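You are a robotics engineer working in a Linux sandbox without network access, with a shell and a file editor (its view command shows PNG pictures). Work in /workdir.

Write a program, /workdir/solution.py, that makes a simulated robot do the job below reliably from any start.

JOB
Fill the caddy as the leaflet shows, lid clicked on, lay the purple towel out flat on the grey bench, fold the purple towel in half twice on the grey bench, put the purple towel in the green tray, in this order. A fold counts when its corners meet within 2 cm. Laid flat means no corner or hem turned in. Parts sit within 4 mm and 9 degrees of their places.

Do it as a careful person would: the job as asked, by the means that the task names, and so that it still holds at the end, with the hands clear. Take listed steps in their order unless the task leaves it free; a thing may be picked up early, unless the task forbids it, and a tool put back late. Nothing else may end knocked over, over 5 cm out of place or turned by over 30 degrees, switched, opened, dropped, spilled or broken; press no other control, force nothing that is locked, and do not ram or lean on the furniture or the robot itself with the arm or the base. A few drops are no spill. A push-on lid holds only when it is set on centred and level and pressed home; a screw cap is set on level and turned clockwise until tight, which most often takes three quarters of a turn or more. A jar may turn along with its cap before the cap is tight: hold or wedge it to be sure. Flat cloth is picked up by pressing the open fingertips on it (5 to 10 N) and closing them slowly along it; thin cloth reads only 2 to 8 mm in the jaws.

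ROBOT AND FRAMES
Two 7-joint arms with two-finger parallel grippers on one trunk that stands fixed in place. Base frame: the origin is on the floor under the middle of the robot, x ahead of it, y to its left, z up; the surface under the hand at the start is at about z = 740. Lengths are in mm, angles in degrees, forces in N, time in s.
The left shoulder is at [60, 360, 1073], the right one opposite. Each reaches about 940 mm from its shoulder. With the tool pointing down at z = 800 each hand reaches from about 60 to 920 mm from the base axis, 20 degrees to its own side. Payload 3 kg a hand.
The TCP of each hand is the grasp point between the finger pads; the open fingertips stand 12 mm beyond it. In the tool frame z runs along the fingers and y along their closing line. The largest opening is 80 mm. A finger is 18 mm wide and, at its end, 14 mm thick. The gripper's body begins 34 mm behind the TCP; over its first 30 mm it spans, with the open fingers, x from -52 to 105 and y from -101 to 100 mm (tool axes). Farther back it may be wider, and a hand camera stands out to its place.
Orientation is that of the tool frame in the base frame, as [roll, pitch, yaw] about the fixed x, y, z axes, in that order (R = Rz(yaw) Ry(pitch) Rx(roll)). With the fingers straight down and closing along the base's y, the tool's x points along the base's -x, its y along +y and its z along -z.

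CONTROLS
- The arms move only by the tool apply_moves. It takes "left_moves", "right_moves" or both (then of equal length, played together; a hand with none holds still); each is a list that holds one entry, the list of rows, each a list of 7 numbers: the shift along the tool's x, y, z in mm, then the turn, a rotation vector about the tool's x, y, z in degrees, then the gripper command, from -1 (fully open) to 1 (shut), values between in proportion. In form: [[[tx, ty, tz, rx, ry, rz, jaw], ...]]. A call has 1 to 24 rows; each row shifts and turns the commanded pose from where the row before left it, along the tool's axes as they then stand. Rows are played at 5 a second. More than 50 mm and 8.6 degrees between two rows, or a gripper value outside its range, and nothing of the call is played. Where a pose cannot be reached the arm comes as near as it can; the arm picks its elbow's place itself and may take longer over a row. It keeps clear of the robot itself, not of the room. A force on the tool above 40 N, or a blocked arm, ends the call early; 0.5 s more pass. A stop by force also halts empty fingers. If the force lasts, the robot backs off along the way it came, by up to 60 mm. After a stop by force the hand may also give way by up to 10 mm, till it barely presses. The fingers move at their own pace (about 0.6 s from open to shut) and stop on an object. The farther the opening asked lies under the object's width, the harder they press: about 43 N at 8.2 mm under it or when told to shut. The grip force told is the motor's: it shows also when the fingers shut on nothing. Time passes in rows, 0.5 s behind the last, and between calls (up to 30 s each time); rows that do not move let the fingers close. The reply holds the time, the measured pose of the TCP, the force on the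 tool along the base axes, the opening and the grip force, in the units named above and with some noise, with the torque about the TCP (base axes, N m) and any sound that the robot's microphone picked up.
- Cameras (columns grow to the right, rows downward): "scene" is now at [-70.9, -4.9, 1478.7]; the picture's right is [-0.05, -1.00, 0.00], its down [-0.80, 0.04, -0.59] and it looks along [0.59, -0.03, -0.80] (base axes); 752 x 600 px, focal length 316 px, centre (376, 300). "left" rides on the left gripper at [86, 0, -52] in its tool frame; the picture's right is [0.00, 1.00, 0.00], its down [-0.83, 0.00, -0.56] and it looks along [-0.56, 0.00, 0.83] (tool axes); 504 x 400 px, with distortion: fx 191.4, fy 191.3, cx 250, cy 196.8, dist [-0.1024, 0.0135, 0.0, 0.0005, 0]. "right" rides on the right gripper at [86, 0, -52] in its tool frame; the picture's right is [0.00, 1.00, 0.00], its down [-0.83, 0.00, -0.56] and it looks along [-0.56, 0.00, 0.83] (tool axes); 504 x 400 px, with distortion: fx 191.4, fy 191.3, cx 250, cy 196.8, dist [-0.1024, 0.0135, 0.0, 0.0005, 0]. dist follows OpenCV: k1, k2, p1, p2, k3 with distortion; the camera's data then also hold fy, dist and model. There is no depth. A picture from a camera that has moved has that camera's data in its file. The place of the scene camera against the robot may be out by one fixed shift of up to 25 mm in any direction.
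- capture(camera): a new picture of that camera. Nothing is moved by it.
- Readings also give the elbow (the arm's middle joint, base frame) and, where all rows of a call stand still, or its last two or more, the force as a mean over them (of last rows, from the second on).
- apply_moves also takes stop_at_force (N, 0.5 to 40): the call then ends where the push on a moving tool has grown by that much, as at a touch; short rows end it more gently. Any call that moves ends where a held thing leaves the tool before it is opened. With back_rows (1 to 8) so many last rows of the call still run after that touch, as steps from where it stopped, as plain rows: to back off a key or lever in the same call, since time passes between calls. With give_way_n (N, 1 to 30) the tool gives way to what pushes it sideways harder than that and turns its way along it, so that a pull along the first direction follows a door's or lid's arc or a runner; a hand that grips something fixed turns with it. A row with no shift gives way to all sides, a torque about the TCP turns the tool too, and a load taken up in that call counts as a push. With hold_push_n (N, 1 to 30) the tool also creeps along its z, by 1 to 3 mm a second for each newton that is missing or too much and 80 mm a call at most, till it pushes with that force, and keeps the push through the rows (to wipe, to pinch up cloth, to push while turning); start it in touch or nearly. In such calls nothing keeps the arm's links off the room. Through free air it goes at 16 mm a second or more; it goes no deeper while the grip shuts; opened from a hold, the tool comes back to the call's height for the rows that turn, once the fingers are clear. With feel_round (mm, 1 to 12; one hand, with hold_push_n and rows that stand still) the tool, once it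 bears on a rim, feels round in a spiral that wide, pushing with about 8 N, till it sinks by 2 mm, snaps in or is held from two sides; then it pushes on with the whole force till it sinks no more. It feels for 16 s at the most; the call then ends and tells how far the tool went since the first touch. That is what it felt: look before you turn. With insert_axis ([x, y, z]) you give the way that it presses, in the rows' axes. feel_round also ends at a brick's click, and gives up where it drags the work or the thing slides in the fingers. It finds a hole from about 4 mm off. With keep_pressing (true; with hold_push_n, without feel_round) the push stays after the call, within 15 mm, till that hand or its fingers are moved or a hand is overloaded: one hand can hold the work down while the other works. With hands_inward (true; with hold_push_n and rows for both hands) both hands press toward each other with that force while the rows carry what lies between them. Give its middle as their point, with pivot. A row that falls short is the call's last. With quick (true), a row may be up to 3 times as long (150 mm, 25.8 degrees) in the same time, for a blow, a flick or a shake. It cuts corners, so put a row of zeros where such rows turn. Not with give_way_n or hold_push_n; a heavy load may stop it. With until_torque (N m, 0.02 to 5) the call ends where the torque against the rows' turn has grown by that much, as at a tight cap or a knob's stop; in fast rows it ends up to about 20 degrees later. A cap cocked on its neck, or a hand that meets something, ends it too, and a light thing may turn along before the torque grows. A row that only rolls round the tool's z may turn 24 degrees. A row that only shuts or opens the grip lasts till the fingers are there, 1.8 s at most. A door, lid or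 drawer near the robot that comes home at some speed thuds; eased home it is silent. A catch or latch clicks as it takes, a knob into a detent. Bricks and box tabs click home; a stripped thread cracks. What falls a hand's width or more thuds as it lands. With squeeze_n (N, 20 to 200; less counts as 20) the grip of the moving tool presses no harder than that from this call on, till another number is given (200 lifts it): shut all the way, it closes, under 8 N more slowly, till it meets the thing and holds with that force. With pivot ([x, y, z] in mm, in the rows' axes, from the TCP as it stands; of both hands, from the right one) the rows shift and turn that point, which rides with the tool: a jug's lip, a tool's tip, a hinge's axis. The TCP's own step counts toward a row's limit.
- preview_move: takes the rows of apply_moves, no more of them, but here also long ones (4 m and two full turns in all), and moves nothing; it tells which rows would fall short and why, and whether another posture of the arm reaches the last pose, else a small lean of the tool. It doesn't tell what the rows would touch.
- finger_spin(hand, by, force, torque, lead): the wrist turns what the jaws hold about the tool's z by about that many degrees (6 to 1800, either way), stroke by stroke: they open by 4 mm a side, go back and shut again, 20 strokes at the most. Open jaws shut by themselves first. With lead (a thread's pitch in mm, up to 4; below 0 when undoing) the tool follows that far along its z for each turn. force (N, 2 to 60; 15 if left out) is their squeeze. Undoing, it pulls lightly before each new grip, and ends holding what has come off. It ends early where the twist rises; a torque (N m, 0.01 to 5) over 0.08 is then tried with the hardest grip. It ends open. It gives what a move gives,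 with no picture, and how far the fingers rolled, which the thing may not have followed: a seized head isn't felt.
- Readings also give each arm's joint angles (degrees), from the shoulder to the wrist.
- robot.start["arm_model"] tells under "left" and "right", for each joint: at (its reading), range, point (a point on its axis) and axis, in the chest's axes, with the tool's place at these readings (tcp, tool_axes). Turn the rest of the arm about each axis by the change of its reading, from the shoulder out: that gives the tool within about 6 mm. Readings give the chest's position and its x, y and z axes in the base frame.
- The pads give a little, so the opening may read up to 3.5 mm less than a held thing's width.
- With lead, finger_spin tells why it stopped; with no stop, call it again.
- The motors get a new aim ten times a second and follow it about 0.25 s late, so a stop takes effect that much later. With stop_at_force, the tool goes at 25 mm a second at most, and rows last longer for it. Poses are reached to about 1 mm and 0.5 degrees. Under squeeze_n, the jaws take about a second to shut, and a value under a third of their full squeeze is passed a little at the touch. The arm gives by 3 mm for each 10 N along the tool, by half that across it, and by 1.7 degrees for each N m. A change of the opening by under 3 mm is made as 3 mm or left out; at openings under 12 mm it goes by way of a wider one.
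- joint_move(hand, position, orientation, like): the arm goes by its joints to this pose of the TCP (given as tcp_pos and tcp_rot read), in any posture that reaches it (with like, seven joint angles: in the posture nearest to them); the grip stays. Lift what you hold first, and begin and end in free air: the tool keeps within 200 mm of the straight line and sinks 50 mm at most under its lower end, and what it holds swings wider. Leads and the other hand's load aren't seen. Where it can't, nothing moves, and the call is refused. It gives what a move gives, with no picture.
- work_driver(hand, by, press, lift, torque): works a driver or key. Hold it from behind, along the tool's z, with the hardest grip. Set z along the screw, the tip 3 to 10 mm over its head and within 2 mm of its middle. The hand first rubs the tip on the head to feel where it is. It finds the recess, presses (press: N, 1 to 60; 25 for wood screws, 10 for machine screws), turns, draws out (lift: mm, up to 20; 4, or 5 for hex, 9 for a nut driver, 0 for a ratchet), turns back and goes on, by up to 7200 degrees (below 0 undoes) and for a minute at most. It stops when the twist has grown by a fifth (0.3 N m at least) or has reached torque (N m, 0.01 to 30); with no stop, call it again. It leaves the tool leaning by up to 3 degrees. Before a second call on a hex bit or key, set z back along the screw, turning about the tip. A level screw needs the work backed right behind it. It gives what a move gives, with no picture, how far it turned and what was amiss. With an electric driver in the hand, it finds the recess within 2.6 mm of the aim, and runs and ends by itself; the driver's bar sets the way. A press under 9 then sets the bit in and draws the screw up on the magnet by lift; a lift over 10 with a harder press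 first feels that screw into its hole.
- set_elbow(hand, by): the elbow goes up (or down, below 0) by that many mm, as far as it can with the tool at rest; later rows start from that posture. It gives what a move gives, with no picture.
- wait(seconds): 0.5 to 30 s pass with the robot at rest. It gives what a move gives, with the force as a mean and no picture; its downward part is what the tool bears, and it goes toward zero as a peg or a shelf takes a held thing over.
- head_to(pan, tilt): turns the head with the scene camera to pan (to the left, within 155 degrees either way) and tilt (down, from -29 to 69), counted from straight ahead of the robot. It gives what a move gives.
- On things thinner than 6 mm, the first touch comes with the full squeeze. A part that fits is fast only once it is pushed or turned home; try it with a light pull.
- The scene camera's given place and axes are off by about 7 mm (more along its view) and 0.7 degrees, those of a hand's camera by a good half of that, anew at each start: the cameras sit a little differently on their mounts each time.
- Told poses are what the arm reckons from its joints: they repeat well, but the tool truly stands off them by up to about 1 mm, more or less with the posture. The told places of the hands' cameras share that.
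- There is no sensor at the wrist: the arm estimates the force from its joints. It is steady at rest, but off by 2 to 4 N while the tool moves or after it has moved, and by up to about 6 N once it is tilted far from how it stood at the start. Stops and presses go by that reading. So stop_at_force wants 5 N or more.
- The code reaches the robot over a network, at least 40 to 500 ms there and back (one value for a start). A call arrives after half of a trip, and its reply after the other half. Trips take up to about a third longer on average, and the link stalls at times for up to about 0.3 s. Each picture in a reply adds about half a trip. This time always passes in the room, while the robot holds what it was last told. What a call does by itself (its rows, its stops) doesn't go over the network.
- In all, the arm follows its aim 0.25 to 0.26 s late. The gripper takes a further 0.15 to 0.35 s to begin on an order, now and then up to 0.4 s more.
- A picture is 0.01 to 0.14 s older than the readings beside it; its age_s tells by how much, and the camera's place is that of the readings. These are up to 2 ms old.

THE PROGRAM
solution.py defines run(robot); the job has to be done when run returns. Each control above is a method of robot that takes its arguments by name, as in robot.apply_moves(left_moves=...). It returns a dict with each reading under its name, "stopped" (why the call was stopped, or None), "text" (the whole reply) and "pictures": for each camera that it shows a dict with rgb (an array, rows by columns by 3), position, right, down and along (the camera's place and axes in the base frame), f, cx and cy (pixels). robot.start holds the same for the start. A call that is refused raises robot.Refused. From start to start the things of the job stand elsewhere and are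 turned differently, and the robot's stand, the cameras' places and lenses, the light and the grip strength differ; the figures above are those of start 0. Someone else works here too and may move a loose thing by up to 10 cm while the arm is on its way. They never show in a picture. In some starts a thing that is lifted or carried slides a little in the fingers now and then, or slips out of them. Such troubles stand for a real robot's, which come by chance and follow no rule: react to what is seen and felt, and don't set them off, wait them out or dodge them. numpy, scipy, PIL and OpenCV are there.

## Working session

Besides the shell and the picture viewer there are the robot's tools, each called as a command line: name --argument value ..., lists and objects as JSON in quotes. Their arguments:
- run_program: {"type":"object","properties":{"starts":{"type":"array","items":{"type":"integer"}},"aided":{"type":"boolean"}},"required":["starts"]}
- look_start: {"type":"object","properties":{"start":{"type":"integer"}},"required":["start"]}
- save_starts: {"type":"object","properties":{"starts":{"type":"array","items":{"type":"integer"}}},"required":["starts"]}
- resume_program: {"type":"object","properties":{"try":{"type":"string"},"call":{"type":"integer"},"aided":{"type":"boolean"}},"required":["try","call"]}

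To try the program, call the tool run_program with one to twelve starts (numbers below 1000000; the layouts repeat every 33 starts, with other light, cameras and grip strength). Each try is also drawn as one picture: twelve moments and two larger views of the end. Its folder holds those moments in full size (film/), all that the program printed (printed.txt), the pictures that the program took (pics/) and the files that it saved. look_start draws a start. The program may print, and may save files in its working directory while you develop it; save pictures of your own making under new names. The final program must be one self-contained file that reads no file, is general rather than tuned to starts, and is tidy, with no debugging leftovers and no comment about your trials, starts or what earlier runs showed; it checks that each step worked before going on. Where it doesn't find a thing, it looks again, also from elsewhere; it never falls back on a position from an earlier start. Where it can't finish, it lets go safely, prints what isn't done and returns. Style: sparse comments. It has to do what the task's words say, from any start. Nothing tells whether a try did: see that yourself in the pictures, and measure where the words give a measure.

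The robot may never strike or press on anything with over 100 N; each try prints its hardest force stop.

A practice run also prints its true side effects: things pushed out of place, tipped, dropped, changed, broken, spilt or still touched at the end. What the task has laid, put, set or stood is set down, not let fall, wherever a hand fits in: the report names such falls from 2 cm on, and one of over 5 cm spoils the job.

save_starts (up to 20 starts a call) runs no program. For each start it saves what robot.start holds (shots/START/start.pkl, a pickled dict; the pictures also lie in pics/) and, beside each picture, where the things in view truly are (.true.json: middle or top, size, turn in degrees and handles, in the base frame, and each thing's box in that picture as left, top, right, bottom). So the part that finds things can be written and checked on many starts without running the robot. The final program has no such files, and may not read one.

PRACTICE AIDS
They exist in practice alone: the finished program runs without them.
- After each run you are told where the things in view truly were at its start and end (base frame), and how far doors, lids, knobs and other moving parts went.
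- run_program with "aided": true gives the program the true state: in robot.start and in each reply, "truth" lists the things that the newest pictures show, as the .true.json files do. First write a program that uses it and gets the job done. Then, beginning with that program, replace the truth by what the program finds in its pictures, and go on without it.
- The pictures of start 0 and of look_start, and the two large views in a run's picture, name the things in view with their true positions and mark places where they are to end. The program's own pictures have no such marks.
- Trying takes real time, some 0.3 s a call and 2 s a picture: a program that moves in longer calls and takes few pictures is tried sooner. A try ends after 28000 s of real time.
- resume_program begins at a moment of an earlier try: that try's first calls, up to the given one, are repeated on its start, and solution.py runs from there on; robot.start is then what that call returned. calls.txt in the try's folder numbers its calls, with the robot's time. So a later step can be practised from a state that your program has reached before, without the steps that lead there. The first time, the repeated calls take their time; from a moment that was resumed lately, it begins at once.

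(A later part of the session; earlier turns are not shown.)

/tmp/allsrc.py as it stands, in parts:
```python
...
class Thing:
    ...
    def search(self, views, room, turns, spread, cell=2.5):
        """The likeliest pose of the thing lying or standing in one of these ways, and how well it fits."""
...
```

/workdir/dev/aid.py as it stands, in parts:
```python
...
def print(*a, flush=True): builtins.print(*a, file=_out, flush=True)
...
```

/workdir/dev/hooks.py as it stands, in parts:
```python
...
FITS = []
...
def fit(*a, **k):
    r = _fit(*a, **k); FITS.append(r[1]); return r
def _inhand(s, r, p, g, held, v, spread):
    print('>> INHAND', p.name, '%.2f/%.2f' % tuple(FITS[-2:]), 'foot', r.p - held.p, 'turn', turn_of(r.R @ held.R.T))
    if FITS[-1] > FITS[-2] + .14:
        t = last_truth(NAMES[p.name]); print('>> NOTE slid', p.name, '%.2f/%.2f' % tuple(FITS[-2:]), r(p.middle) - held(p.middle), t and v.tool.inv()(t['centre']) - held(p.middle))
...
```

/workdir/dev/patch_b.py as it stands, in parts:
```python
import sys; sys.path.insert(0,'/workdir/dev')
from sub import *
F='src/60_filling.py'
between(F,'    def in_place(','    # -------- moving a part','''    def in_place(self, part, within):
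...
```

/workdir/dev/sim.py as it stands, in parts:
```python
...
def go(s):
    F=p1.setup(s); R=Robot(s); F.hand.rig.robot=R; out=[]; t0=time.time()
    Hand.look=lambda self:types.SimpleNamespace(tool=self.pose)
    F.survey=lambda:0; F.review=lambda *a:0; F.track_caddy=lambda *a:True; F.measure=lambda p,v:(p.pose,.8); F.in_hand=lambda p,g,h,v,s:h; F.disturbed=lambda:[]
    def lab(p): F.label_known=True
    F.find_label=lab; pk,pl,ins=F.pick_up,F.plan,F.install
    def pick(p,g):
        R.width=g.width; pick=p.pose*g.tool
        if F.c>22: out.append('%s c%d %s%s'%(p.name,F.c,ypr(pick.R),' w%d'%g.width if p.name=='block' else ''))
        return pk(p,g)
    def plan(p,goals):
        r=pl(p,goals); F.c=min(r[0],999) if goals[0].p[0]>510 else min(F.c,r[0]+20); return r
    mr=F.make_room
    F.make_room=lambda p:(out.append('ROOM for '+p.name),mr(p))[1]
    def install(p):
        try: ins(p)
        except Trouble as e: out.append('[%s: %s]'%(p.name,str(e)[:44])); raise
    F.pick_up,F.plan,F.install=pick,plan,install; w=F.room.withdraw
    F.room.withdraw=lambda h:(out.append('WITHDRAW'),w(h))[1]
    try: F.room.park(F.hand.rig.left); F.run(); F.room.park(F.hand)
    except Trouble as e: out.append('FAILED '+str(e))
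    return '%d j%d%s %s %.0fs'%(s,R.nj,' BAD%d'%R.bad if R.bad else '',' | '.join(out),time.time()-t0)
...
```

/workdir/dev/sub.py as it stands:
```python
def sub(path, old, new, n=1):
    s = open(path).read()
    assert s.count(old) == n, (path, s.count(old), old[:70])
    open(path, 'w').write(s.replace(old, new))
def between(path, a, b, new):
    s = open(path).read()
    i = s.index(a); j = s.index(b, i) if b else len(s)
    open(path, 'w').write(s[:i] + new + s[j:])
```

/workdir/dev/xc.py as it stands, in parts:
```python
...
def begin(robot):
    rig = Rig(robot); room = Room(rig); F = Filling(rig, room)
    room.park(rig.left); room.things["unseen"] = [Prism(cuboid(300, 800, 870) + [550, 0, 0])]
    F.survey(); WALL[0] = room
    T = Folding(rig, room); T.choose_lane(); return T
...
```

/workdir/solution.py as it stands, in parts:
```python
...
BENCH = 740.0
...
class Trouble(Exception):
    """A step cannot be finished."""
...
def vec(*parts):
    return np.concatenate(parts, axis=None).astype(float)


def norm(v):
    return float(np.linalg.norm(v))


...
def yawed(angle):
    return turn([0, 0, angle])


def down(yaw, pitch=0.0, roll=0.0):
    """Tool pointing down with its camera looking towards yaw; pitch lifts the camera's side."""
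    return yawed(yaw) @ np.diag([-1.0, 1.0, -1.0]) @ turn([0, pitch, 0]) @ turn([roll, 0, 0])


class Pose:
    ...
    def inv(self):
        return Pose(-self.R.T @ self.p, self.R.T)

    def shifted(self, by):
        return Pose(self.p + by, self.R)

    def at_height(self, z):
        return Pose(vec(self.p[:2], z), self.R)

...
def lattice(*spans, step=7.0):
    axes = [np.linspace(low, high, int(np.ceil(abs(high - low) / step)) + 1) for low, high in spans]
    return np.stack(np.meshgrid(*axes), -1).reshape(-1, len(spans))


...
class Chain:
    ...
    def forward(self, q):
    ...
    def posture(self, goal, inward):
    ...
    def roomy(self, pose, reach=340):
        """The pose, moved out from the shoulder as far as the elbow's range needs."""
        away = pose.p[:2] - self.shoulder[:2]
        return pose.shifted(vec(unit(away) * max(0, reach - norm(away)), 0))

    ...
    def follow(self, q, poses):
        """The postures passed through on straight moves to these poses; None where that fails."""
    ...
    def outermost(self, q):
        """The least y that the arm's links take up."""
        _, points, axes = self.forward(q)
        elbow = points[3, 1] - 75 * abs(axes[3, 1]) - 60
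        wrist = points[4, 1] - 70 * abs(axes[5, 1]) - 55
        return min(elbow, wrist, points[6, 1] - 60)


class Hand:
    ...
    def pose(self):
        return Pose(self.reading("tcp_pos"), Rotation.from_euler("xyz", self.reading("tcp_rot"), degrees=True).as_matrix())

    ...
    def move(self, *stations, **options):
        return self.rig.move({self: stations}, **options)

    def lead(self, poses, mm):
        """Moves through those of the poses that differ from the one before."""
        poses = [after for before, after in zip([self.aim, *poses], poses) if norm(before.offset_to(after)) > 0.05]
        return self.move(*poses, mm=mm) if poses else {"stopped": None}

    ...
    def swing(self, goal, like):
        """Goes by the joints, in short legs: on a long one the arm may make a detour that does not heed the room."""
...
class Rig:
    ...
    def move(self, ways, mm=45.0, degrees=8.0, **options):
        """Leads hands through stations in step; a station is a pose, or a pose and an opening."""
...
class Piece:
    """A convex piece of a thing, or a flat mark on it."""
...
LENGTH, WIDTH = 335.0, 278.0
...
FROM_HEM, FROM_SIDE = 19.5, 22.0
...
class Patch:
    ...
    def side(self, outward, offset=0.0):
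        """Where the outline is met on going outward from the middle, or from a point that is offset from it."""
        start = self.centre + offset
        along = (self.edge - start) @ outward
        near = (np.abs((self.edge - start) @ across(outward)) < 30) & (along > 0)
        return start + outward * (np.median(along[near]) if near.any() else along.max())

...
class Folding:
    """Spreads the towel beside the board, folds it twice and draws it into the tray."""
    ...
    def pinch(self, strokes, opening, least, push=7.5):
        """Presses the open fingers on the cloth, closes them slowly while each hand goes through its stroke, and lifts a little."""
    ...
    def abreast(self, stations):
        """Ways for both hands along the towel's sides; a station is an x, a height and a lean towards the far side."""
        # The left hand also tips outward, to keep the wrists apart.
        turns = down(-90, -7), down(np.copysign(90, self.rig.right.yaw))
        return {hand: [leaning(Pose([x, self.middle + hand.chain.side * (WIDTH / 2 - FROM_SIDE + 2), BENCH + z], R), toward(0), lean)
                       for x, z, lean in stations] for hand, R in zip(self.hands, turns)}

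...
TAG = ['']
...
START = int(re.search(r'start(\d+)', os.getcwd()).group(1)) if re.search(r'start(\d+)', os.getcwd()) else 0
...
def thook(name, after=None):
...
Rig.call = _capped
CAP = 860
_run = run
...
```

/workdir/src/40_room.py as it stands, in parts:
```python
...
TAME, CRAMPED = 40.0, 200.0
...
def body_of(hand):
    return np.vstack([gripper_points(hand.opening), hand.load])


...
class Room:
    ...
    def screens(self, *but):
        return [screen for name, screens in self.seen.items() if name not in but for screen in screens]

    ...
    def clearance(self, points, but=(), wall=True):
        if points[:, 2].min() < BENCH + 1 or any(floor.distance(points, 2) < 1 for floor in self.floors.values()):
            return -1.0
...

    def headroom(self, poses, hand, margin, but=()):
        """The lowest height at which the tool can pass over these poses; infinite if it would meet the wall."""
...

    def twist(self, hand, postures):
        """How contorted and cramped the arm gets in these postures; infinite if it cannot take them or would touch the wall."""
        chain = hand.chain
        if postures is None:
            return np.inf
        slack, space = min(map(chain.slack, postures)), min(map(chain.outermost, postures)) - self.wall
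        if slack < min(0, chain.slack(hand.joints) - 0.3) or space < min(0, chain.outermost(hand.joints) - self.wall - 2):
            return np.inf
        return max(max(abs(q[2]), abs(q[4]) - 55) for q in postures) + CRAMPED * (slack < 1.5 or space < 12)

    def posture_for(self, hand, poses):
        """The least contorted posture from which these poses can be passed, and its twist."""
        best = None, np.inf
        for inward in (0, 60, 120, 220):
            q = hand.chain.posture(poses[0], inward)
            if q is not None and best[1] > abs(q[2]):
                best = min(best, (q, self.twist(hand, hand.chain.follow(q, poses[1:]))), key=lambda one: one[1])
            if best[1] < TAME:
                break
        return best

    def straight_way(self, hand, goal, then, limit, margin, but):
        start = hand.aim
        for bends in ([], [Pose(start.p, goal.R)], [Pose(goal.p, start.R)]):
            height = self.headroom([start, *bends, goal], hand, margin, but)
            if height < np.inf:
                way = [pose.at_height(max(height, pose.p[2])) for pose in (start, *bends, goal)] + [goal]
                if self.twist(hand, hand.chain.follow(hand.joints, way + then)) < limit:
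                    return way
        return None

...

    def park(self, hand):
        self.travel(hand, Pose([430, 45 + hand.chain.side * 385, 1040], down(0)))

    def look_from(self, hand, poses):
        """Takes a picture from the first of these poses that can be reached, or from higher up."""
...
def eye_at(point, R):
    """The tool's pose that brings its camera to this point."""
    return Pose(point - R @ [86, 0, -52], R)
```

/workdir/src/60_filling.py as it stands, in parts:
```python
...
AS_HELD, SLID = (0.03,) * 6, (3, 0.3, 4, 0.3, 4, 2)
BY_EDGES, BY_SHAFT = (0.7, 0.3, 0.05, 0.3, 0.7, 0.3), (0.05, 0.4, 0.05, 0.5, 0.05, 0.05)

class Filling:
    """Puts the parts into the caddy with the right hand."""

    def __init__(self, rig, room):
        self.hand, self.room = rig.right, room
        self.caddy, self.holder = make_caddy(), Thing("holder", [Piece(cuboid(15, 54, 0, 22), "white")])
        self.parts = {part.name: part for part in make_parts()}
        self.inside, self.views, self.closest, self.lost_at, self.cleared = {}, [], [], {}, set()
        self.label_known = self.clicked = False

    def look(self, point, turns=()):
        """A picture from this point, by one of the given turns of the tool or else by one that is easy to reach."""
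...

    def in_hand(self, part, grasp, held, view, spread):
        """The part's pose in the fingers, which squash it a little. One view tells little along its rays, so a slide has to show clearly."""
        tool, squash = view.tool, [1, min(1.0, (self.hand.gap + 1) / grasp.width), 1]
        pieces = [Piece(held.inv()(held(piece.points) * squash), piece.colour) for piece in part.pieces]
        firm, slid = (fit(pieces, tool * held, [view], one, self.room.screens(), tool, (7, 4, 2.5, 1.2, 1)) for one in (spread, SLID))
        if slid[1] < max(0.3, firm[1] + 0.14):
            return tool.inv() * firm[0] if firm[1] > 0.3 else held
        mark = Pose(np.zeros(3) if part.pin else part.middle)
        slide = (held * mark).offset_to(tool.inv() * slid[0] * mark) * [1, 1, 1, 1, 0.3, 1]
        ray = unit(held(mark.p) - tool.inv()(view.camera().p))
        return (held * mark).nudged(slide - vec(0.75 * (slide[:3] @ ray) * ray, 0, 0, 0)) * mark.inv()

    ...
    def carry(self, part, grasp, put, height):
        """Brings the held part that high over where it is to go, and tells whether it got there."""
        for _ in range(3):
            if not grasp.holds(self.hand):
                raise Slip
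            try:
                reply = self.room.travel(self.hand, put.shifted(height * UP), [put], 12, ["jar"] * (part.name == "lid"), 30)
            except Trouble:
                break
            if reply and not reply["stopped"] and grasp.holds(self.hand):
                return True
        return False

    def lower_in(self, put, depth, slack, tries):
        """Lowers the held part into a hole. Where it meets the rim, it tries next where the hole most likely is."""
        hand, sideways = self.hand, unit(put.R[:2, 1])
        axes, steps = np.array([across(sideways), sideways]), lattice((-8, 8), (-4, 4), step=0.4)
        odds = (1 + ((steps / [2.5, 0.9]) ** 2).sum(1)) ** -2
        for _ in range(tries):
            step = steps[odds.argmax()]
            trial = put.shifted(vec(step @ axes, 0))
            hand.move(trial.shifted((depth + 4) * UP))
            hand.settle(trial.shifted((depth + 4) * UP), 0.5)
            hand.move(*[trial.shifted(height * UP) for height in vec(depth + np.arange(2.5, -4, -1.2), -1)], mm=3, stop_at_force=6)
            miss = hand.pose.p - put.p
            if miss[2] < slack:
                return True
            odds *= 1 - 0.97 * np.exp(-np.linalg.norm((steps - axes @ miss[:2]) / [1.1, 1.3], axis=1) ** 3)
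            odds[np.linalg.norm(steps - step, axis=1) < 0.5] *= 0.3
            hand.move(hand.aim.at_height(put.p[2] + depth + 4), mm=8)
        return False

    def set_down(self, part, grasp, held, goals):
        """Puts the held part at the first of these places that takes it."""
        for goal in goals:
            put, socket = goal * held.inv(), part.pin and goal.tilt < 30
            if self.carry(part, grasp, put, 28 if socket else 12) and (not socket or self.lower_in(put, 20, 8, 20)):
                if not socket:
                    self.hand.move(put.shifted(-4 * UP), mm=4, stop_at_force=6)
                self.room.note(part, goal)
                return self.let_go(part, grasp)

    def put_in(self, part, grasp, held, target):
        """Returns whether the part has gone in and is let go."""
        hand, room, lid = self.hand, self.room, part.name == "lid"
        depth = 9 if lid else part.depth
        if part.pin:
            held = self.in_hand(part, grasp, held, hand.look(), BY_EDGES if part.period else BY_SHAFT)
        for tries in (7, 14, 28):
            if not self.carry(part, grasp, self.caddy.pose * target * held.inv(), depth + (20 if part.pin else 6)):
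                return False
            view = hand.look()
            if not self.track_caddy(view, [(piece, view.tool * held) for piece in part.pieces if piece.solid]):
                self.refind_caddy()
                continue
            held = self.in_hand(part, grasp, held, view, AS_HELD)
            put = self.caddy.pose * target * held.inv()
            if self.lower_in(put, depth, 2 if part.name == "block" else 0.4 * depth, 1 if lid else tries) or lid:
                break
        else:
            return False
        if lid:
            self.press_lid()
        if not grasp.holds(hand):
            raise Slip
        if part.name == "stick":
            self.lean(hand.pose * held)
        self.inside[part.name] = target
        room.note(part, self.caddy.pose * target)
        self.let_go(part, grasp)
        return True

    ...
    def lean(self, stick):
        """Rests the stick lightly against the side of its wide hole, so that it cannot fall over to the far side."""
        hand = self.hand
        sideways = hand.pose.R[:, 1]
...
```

View /workdir/pics/a.png

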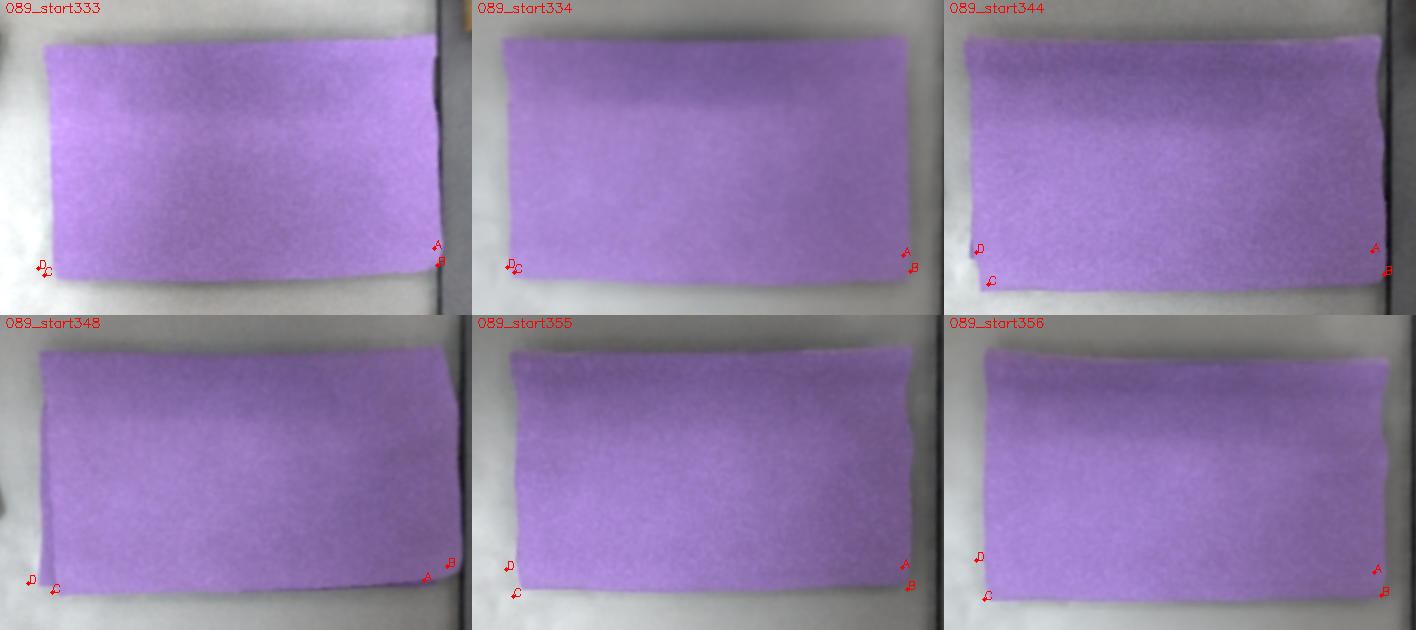

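```bash
cd /workdir; grep -H ">> RES" runs/0*/out.txt | grep -E "hang" | sed -E 's#runs/##; s#/out.txt:>> RES##; s/_start/:/; s/Ax-?[0-9]+//; s/ \[[0-9,]+\]$//' | cut -c1-175 | head -90
```

```text
047:67 sp1[4.3,4.3] {} hang [-14,-6][-8,0] held [-12,-4][-12,-2] open [-11,-4][-13,-2] END [-11,-4] [-13,-2] top 27
047:76 sp0[4.2,4.3] {z:26,lean:22,shift:0,sweep:35,zs:28} hang [-14,-6][-8,0] held [-14,-2][-13,-2] open [-15,-3][-13,-2] END [-13,-3] [-14,-2] top 19
047:76 sp0[4.3,4.2] {z:22,lean:0,shift:0,op:20,sweep:45,zs:24} hang [-6,1][-15,1] held [-15,-3][-19,-1] open [-15,-3][-18,-1] END [-15,-3] [-18,-2] top 28
052:34 base hang [[-13,-136,26],[-21,-140,29],[-32,135,28],[-10,135,29]] mid R[-10,-3] L[-17,-2] end R[-7,-2] L[-16,-4] Ax 33 [4.2, 4.4]
052:34 l0 hang [[-8,-137,27],[-16,-140,27],[-18,137,26],[-2,134,27]] mid R[-9,-3] L[-17,-1] end R[-7,-1] L[-16,-2] Ax 39 [4.0, 4.4]
052:34 lneg hang [[-15,-137,30],[-23,-138,27],[-26,138,27],[-11,135,28]] mid R[-6,-1] L[-16,3] end R[-7,-1] L[-16,2] Ax 31 [4.0, 4.2]
052:34 l45 hang [[-192,-131,173],[-201,-135,178],[-210,139,186],[-194,140,186]] mid R[-6,-4] L[-15,-1] end R[-11,-4] L[-14,-1] Ax 23 [4.0, 4.4]
052:34 steep hang [[-180,-131,172],[-186,-132,171],[-206,140,184],[-189,138,182]] mid R[-9,-2] L[-15,0] end R[-7,-1] L[-15,0] Ax -16 [4.0, 4.2]
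052:34 long hang [[-174,-131,171],[-180,-132,170],[-204,141,184],[-188,139,183]] mid R[-7,-1] L[-16,1] end R[-7,-1] L[-15,0] Ax 79 [4.0, 4.2]
052:34 ym hang [[-178,-102,172],[-185,-103,171],[-208,168,182],[-190,166,181]] mid R[-7,-1] L[-17,1] end R[-7,-1] L[-15,1] Ax 18 [4.0, 4.2]
052:34 yp hang [[-178,-131,172],[-185,-132,171],[-206,140,182],[-189,138,181]] mid R[-7,-1] L[-16,1] end R[-7,-2] L[-16,0] Ax 20 [4.0, 4.2]
052:34 ylate hang [[-162,-101,171],[-169,-102,171],[-191,169,180],[-174,169,181]] mid R[-7,-2] L[-16,1] end R[-7,-1] L[-15,1] Ax 19 [4.0, 4.2]
052:34 tw hang [[-202,-126,173],[-209,-127,173],[-176,140,181],[-158,137,181]] mid R[-7,-1] L[-16,3] end R[-8,-1] L[-15,1] Ax 16 [4.0, 4.2]
052:34 dz hang [[-184,-113,161],[-190,-114,160],[-215,150,202],[-197,149,200]] mid R[-6,-3] L[-17,1] end R[-10,-3] L[-17,0] Ax 16 [4.0, 4.2]
052:34 dzm hang [[-170,-150,191],[-178,-151,191],[-201,121,164],[-184,121,164]] mid R[-7,-2] L[-15,0] end R[-7,-2] L[-16,-1] Ax 16 [4.0, 4.2]
052:34 slack hang [[-168,-132,172],[-173,-133,172],[-201,141,183],[-188,141,183]] mid R[-7,-1] L[-12,0] end R[-7,-1] L[-15,-1] Ax 19 [4.0, 4.2]
052:34 fast hang [[-172,-131,172],[-179,-133,172],[-200,138,181],[-184,137,180]] mid R[-7,-2] L[-14,1] end R[-6,-2] L[-16,0] Ax 17 [4.0, 4.2]
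052:34 base2 hang [[-173,-132,174],[-180,-133,173],[-207,139,182],[-190,138,180]] mid R[-6,-2] L[-15,0] end R[-8,-3] L[-16,0] Ax 16 [4.0, 4.0]
052:43 base hang [[-4,-134,23],[-19,-141,42],[-25,133,41],[-17,139,22]] mid R[2,-3] L[9,-6] end R[7,-3] L[11,-6] Ax 32 [4.5, 4.2]
052:43 l0 hang [[1,-136,24],[-8,-142,41],[-15,133,38],[-7,138,19]] mid R[1,-4] L[10,-5] end R[6,-3] L[12,-5] Ax 38 [4.5, 4.2]
052:43 lneg hang [[21,-137,28],[13,-141,42],[-1,133,38],[9,137,17]] mid R[-10,-5] L[-8,-4] end R[-6,-4] L[-7,-3] Ax 12 [4.5, 3.9]
052:43 l45 hang [[18,-137,23],[10,-141,36],[33,135,37],[44,137,17]] mid R[-15,-4] L[-9,-2] end R[-12,-3] L[-10,-1] Ax 227 [4.5, 3.9]
052:43 steep hang [[110,-141,145],[84,-146,149],[92,130,142],[100,129,125]] mid R[-23,-3] L[-11,2] end R[-16,-3] L[-11,2] Ax 303 [4.5, 3.6]
052:43 long hang [[99,-144,145],[75,-147,150],[91,129,141],[99,128,124]] mid R[-25,-1] L[-9,1] end R[-18,-3] L[-10,2] Ax 332 [4.5, 3.4]
052:43 ym hang [[94,-114,145],[71,-116,150],[91,160,141],[99,159,124]] mid R[-26,-3] L[-8,2] end R[-21,-3] L[-11,2] Ax 314 [4.5, 3.4]
052:43 yp hang [[100,-144,145],[82,-146,151],[92,130,140],[101,129,124]] mid R[-24,-2] L[-8,1] end R[-20,-2] L[-10,1] Ax 313 [4.5, 3.4]
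052:43 ylate hang [[101,-113,144],[80,-117,150],[94,159,141],[103,159,124]] mid R[-22,-3] L[-9,0] end R[-21,-3] L[-9,1] Ax 305 [4.5, 3.4]
052:43 tw hang [[102,-132,141],[83,-135,149],[99,139,163],[106,141,146]] mid R[-14,-2] L[-10,-1] end R[-29,-5] L[-10,2] Ax 321 [4.5, 3.4]
052:43 dz hang [[118,-143,157],[103,-151,165],[77,124,146],[85,127,129]] mid R[-14,-7] L[-9,-1] end R[-27,-4] L[-9,2] Ax 317 [4.5, 3.4]
052:43 dzm hang [[98,-160,188],[73,-164,192],[105,105,133],[114,103,122]] mid R[-24,-4] L[-9,3] end R[-30,-9] L[-10,2] Ax 322 [4.5, 3.4]
052:43 slack hang [[115,-156,183],[77,-162,192],[90,108,139],[96,109,125]] mid R[-40,-6] L[-5,-1] end R[-31,-8] L[-11,2] Ax 325 [4.5, 3.4]
052:43 fast hang [[114,-154,181],[82,-162,190],[90,110,139],[97,110,126]] mid R[-37,-5] L[-9,1] end R[-30,-9] L[-10,3] Ax 326 [4.5, 3.4]
052:43 base2 hang [[114,-154,182],[84,-162,191],[89,110,139],[96,110,127]] mid R[-26,-7] L[-9,0] end R[-30,-8] L[-10,2] Ax 323 [4.5, 3.4]
053:34 {phi:12,path:steep} hang R[-6,-15] L[-1,-14] z[23,46,43,23]  held R[2,-12] L[0,-15] Ax-2 END R[3,-13] L[-1,-15] top 24
053:34 {phi:24,path:mid} hang R[4,-29] L[-16,-32] z[27,57,46,26]  held R[16,-28] L[9,-29] Ax18 END R[16,-28] L[9,-29] top 21
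053:43 {phi:20,path:base} hang R[-9,-28] L[-22,-27] z[24,55,47,27]  held R[22,-24] L[9,-27] Ax29 END R[23,-24] L[8,-27] top 22
056:34 {phi:6,back:(5,10,15,20,25,30)} hang R[-15,-6,17] L[-2,-3,18] held R[7,-2] L[13,-2] | 5: R[7,-2] L[13,-2]  | 10: R[7,-2] L[12,-2] Ax351 | 15: R[7,-2] L[13,-2] Ax349 | 2
057:34 {} hang R[-11,-5,14] L[1,-5,19] | R[1,-4] L[3,-7]  | R[2,-4] L[4,-6] Ax360 held R[3,-4] L[6,-5] Ax377 back R[2,-5] L[5,-6] Ax369 END R[2,-5] L[5,-5] top 24
058:34 {phi:0,tw:-14,scan:(0,-25,-14)} hang R[-8,-6,12] L[-6,-6,3] t0 R[-13,-8,10] L[-8,-7,3] t-25 R[-4,-4,12] L[-5,-4,3] t-14 R[-8,-6,11] L[-7,-5,3] | R[-18,-7] L[-33,-6]  | 
059:34 {phi:11,jy:3} hang R[-14,-23,37] L[4,-21,15] | R[-13,-15] L[-5,-18]  | R[-6,-15] L[-4,-17] Ax346 held R[-1,-16] L[-4,-18] Ax365 back R[-2,-17] L[-4,-18] Ax355 END R[-1,
084:34 {phi:9} hang R[-11,-13,20] L[-12,-20,19] | R[6,-12] L[-11,-20]  | R[7,-12] L[0,-18] Ax362 held R[8,-13] L[2,-17] Ax383 back R[9,-13] L[2,-17] Ax375 END R[9,-13] L[3,-17
085:34 {phi:9,e:-9.8,jy:2} hang R[-22,-13,20] L[2,-11,18] | R[-7,-6] L[6,-11]  | R[-6,-6] L[7,-11] Ax347 held R[-4,-7] L[13,-7] Ax367 back R[-4,-7] L[12,-7] Ax366 END R[-4,-7]
086:34 {phi:9,e:-7,jy:-2} hang R[-6,-23,43] L[-3,-24,15] | R[9,-23] L[2,-27]  | R[8,-22] L[1,-27] Ax334 held R[9,-21] L[-4,-19] Ax354 back R[10,-21] L[-4,-19] Ax347 END R[9,-2
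087:34 {} gap 8.7 hang B[-17,-12] C[-7,41] D[-12,37] z[20,44,31,22] =54 | B[-12,-47] C[0,6] D[-3,-13] z[3,9,3,9] =54 | held B[-9,8] C[-2,40] D[-1,21] z[3,12,3,5] =40 | END B[-
```

```bash
cd /workdir; python3 - <<'EOF'
import glob,re
for d in sorted(glob.glob('runs/0[5-8]*')):
    try: L=open(d+'/out.txt').read().split('\n')
    except: continue
    v=next((l[7:] for l in L if l.startswith('>> VAR')),'')
    S=[re.search(r'STRIP (right \S+ left \S+)',l).group(1).replace('right ','R').replace('left ','L') for l in L if 'STRIP right' in l]
    if S: print(d[5:].replace('_start',':'),v.replace(' ','').replace("'",'')[:110],*S)
EOF
```

```text
050:22  R[4,-2] L[13,-1]
050:24  R[9,-7] L[14,-5]
050:5  R[7,-4] L[11,-4]
051:34  R[10,-16] L[-13,-13] R[10,-16] L[-12,-14]
051:43  R[6,-14] L[-11,-10] R[6,-14] L[-11,-10]
051:50  R[9,-7] L[11,-8] R[10,-7] L[11,-8]
053:34  R[3,-13] L[0,-15] R[3,-13] L[-1,-15] R[15,-28] L[8,-29] R[15,-28] L[8,-29] R[14,-26] L[0,-27] R[15,-24] L[-2,-24]
053:43  R[22,-25] L[7,-27] R[22,-25] L[7,-27] R[23,-25] L[5,-25]
054:22  R[3,-14] L[-10,-14] R[-3,-15] L[7,-13]
054:24  R[10,-24] L[-18,-25]
054:5  R[-8,-17] L[-16,-19] R[-65,284] L[125,181]
088:13  R[0,-6] L[1,-7]
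088:31  R[-24,-14] L[-42,-11] R[42,-2] L[42,0]
089:333  R[-12,-2] L[-5,-4]
089:334  R[-11,-5] L[-4,-5]
089:344  R[-16,-8] L[-22,-8]
089:348  R[10,-16] L[-6,-17]
089:355  R[-15,-4] L[-19,-5]
089:356  R[-16,-5] L[-27,-5]
```

```bash
cd /workdir; cat > dev/patch_c.py <<'EOF'
import sys; sys.path.insert(0,'/workdir/dev')
from sub import *
R='src/40_room.py'
between(R,'    def twist(','    def posture_for(','''    def touches_wall(self, hand, postures):
        return min(map(hand.chain.outermost, postures)) < min(self.wall, hand.chain.outermost(hand.joints) - 2)

    def twist(self, hand, postures):
        """How contorted and cramped the arm gets in these postures; infinite if it cannot take them or would touch the wall."""
        chain = hand.chain
        if postures is None:
            return np.inf
        slack, space = min(map(chain.slack, postures)), min(map(chain.outermost, postures)) - self.wall
        if slack < min(0, chain.slack(hand.joints) - 0.3) or space < 0 and self.touches_wall(hand, postures):
            return np.inf
        return max(max(abs(q[2]), abs(q[4]) - 55) for q in postures) + CRAMPED * (slack < 1.5 or space < 12)

''')
between(R,'    def straight_way(','    def park(','''    def way_out(self, hand, pose, margin, but):
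        """From a pose to where the hand can rise freely; close to the shoulder, rising pushes the elbow back and out."""
        step, ways = hand.chain.roomy(pose).p - pose.p, []
        for angle in (0, -40, 40) if norm(step) > 5 else ():
            free = pose.shifted(yawed(angle) @ step)
            height = max(self.headroom([pose, free], hand, margin, but), pose.p[2])
            if height < np.inf:
                ways.append([pose, pose.at_height(height), free.at_height(height)])
        return min(ways, key=lambda way: way[-1].p[2], default=[pose])

    def ends(self, hand, goal, margin, but):
        """The choices of how to leave the hand's place and the goal."""
        out, back = (self.way_out(hand, pose, margin, but) for pose in (hand.aim, goal))
        return [([hand.aim], [goal])] + [(out, back)] * (len(out + back) > 2)

    def straight_way(self, hand, ends, then, limit, margin, but):
        for out, back in ends:
            start, end = out[-1], back[-1]
            for bends in ([], [Pose(start.p, end.R)], [Pose(end.p, start.R)]):
                height = self.headroom([start, *bends, end], hand, margin, but)
                if height < np.inf:
                    way = out + [pose.at_height(max(height, pose.p[2])) for pose in (start, *bends, end)] + back[::-1]
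                    if self.twist(hand, hand.chain.follow(hand.joints, way + then)) < limit:
                        return way
        return None

    def swinging_way(self, hand, ends, lifts, then, limit, margin, but):
        """A way by the joints: the poses that lead out to free air, those that lead on to the goal, and the posture for these."""
        chain = hand.chain
        for both in reversed(ends):
            height = max(self.headroom([both[0][-1]] * 2, hand, margin, but), self.headroom(both[1][-1:], hand, margin, but))
            if height < np.inf:
                out, back = (way + [way[-1].at_height(max(height + lift, way[-1].p[2]))] for way, lift in zip(both, lifts))
                rise, (q, twist) = chain.follow(hand.joints, out), self.posture_for(hand, back[::-1] + then)
                if rise is not None and twist < limit and not self.touches_wall(hand, rise):
                    sweep = np.linspace(rise[-1], q, 30)
                    clear = all(self.clearance(chain.forward(p)[0](body_of(hand)), but, False) > 0.7 * margin for p in sweep)
                    if clear and self.twist(hand, sweep) < np.inf:
                        return out, back[::-1], q
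        return None

    def travel(self, hand, goal, then=(), margin=25.0, but=(), mm=45.0, insist=True):
        """Goes up, over and down to a pose, in a posture from which the poses in then can be reached."""
        ends = self.ends(hand, goal, margin, but)
        for limit in (TAME, CRAMPED, 2 * CRAMPED):
            way = self.straight_way(hand, ends, list(then), TAME if limit < 2 * CRAMPED else limit, margin, but)
            if way:
                return hand.lead(way, mm)
            for lifts in ((0, 0), (45, 45), (100, 100), (160, 160), (160, 45), (45, 160)):
                way = self.swinging_way(hand, ends, lifts, list(then), limit, margin, but)
                if way:
                    out, back, q = way
                    if hand.lead(out, mm)["stopped"]:
                        return None
                    reply = hand.swing(back[0], q)
                    if reply:
                        return reply if reply["stopped"] else hand.lead(back, mm)
                    ends = self.ends(hand, goal, margin, but)
        if insist and self.posture_for(hand, [goal, *then])[0] is not None and self.withdraw(hand):
            return self.travel(hand, goal, then, margin, but, mm, False)
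        raise Trouble(f"the {hand.name} hand cannot reach {goal.p.round()}")

    def withdraw(self, hand):
        """Rises and takes an easy posture high over the bench."""
        chain = hand.chain
        rest = Pose(chain.shoulder + [420, -90 * chain.side, -20], down(0))
        q = chain.posture(rest, 0)
        for height, reach, inward in ((230, 0, 0), (230, 420, 0), (300, 420, 0), (300, 420, 100), (300, 420, 100)):
            way = self.way_out(hand, hand.aim, 12, ())
            way.append(way[-1].at_height(max(BENCH + height, way[-1].p[2])))
            way.append(chain.roomy(way[-1], reach).shifted([0, -inward * chain.side, 0]))
            if not self.touches_wall(hand, chain.follow(hand.joints, way) or [hand.joints]):
                hand.lead(way, 45)
                hand.aim = hand.pose
                if self.twist(hand, np.linspace(hand.joints, q, 30)) < np.inf and hand.swing(rest, q):
                    return True
        return False

''')
F='src/60_filling.py'
between(F,'    def in_hand(','        mark = Pose','''    def in_hand(self, part, grasp, held, view, spread, slides):
        """The part's pose in the fingers, which squash it a little. One view tells little along its rays, so a slide has to show clearly."""
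        tool, squash = view.tool, [1, min(1.0, (self.hand.gap + 1) / grasp.width), 1]
        pieces = [Piece(held.inv()(held(piece.points) * squash), piece.colour) for piece in part.pieces]
        firm, slid = (fit(pieces, tool * held, [view], one, self.room.screens(), tool, (7, 4, 2.5, 1.2, 1)) for one in (spread, SLID))
        if not slides or slid[1] < max(0.3, firm[1] + 0.14):
            return tool.inv() * firm[0] if firm[1] > 0.3 else held
''')
sub(F,'def lower_in(self, put, depth, slack, tries):','def lower_in(self, put, depth, slack, tries, play):')
sub(F,'lattice((-8, 8), (-4, 4), step=0.4)','lattice((-10, 10), (-6, 6), step=0.4)')
sub(F,'odds = (1 + ((steps / [2.5, 0.9]) ** 2).sum(1)) ** -2','odds = (1 + ((steps / [2.5, 0.75 * play]) ** 2).sum(1)) ** -2')
sub(F,'/ [1.1, 1.3], axis=1)','/ [0.92 * play, 1.08 * play], axis=1)')
sub(F,'self.lower_in(put, 20, 8, 20)','self.lower_in(put, 20, 8, 20, 1.2)')
sub(F,'BY_EDGES if part.period else BY_SHAFT)','BY_EDGES if part.period else BY_SHAFT, False)')
sub(F,'for tries in (7, 14, 28):','for attempt, tries in enumerate((7, 12, 18)):')
between(F,'            held = self.in_hand(part, grasp, held, view, AS_HELD)','        else:\n            return False\n        if lid','''            # The foot of a tall part shows badly, so a slide of it is believed only once the hole has been missed.
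            seen = self.in_hand(part, grasp, held, view, AS_HELD, part.height < 70 or attempt == 1)
            held = seen if part.height < 70 else held
            slack = 2 if part.name == "block" and not attempt else 0.4 * depth
            if self.lower_in(self.caddy.pose * target * seen.inv(), depth, slack, 1 if lid else tries, PLAY.get(part.name, 1.2)) or lid:
                break
''')
sub(F,'self.lean(hand.pose * held)','self.lean(hand.pose * seen)')
sub(F,'\n\n\nclass Filling','\nPLAY = {"jar": 1.6, "stick": 1.8, "brush": 1.9, "pen": 2.2}\n\n\nclass Filling')
sub('dev/hooks.py','def _inhand(s, r, p, g, held, v, spread):','def _inhand(s, r, p, g, held, v, spread, slides):')
sub('dev/hooks.py','if FITS[-1] > FITS[-2] + .14:','if slides and FITS[-1] > FITS[-2] + .14 and norm(r.p - held.p) > 2:')
sub('dev/sim.py','F.in_hand=lambda p,g,h,v,s:h','F.in_hand=lambda p,g,h,v,s,b:h')
EOF
python3 dev/patch_c.py
cat > dev/x20.py <<'EOF'
PATHS = dict(base=[(15, 168, 15), (60, 140, 15), (160, 62, 22), (180, 26, 22)],
             neg=[(15, 168, 15), (58, 140, 12), (112, 86, -5), (154, 42, -22), (175, 30, -22), (173, 26, 22)],
             drag=[(15, 168, 15), (60, 140, 15), (150, 50, 22), (170, 24, 25), (192, 22, 38)],
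             deep=[(15, 168, 15), (58, 140, 12), (105, 86, -10), (148, 40, -32), (180, 27, -32), (178, 26, 22)])
def fold_across(self, towel):
    e, phi, path = self.var; print('>> VAR', self.var)
    ahead, strokes = towel.axes[:, 0], {}
    for hand in self.hands:
        outward = hand.chain.side * towel.axes[:, 1]
        hems = [towel.side(sense * ahead, 95 * outward) for sense in (1, -1)]
        point = towel.side(outward) - FROM_SIDE * outward + ((np.mean(hems, axis=0) - towel.centre) @ ahead + e) * ahead
        strokes[hand] = [Pose(vec(point, BENCH + 19), down(towel.yaw - 90 - phi))] * 2
    self.pinch(strokes, 45, 2.5)
    x = self.near + 25; way = PATHS[path]; a, _, l = way[-1]
    self.carry(self.abreast([(self.near + LENGTH / 2, 190, 0), (x, 190, 15)]), 20)
    self.carry(self.abreast([(x + on, z, lean) for on, z, lean in way]), 15)
    self.rig.move({hand: [(hand.aim, opening) for opening in (13, 21, 30, 30, 30)] for hand in self.hands})
    self.rig.move(self.abreast([(x + a + 35, 28, l), (x + a + 40, 75, 22), (x + a + 25, 150, 10)]), mm=12)
    if self.todo: self.var = self.todo.pop(0)
    else: self.last = True
Folding.fold_across = fold_across
thook('fold_across')
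def even(self, towel):
    c = towel.side(towel.axes[:, 1], -55 * towel.axes[:, 0]); TAG[0] = 'corner'
    self.room.look_from(self.rig.right, [eye_at(vec(c + [-25, 10], BENCH + 150), down(0, 20))]); TAG[0] = ''
    return self.last
Folding.even = even
V1, V2, V3, V4, V5 = (0, 8, 'base'), (-2, 12, 'base'), (-9.5, 4, 'neg'), (0, 8, 'drag'), (-9.5, 4, 'deep')
ORDER = [(V3, V4, V1), (V5, V2, V1), (V4, V3, V2), (V1, V5, V2), (V2, V1, V3), (V3, V5, V4), (V1, V4, V5), (V2, V3, V1)]
STARTS = [331, 332, 340, 343, 347, 349, 350, 352]
def run(robot):
    T = begin(robot); T.var, *T.todo = ORDER[STARTS.index(START)]; T.last = False; T.run()
EOF
./mk.sh vars th xc x20 cap; sed -i 's/^CAP = 860/CAP = 560/' solution.py; (cd dev; nohup python3 sim.py > /tmp/sim.out 2>&1 &) ; sleep 45; cat /tmp/sim.out
```

```text
built
089_start356
0 j6  9s
1 j6 block c33 -22/0 w24 10s
2 j8 block c37 -17/0 w24 10s
3 j10  12s
4 j7  11s
5 j6 ROOM for block | block c52 -91/-29 w70 12s
6 j3  10s
7 j1  7s
```

```bash
cd /workdir; ls; cat /tmp/sim.out | tail -40; wc -l src/*.py solution.py
```

```text
__pycache__
bak
dev
mk.sh
pics
r.sh
res.sh
runs
shots
solution.py
src
start0
sum.py
tab.py
truth.pkl
0 j6  9s
1 j6 block c33 -22/0 w24 10s
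2 j8 block c37 -17/0 w24 10s
3 j10  12s
4 j7  11s
5 j6 ROOM for block | block c52 -91/-29 w70 12s
6 j3  10s
7 j1  7s
8 j8  10s
9 j7  9s
10 j3  8s
11 j2  4s
12 j0  8s
13 j8 BAD1 block c51 101/12 w70 | WITHDRAW 12s
14 j3  8s
16 j1  7s
17 j1  9s
18 j7  8s
19 j4 block c22 100/42 w24 8s
20 j1  7s
21 j3  7s
22 j9 ROOM for block | ROOM for block | pen c39 0/0 | block c33 -92/42 w24 9s
23 j0  7s
24 j5 block c68 100/42 w70 | block c22 -15/12 w24 9s
25 j6  8s
26 j7  8s
27 j8  7s
28 j8 block c40 -80/-29 w70 10s
29 j11 block c23 50/22 w70 8s
30 j4  7s
31 j16 ROOM for block | ROOM for block | ROOM for block | brush c22 -6/12 | ROOM for block | block c37 166/-29 w70 | WITHDRAW 16s
32 j6 block c35 -42/32 w24 6s
   228 src/10_core.py
   116 src/20_rig.py
   202 src/30_view.py
   213 src/40_room.py
    57 src/45_search.py
    75 src/50_parts.py
   502 src/60_filling.py
   372 src/70_towel.py
    28 src/80_job.py
  1960 solution.py
  3753 total
```

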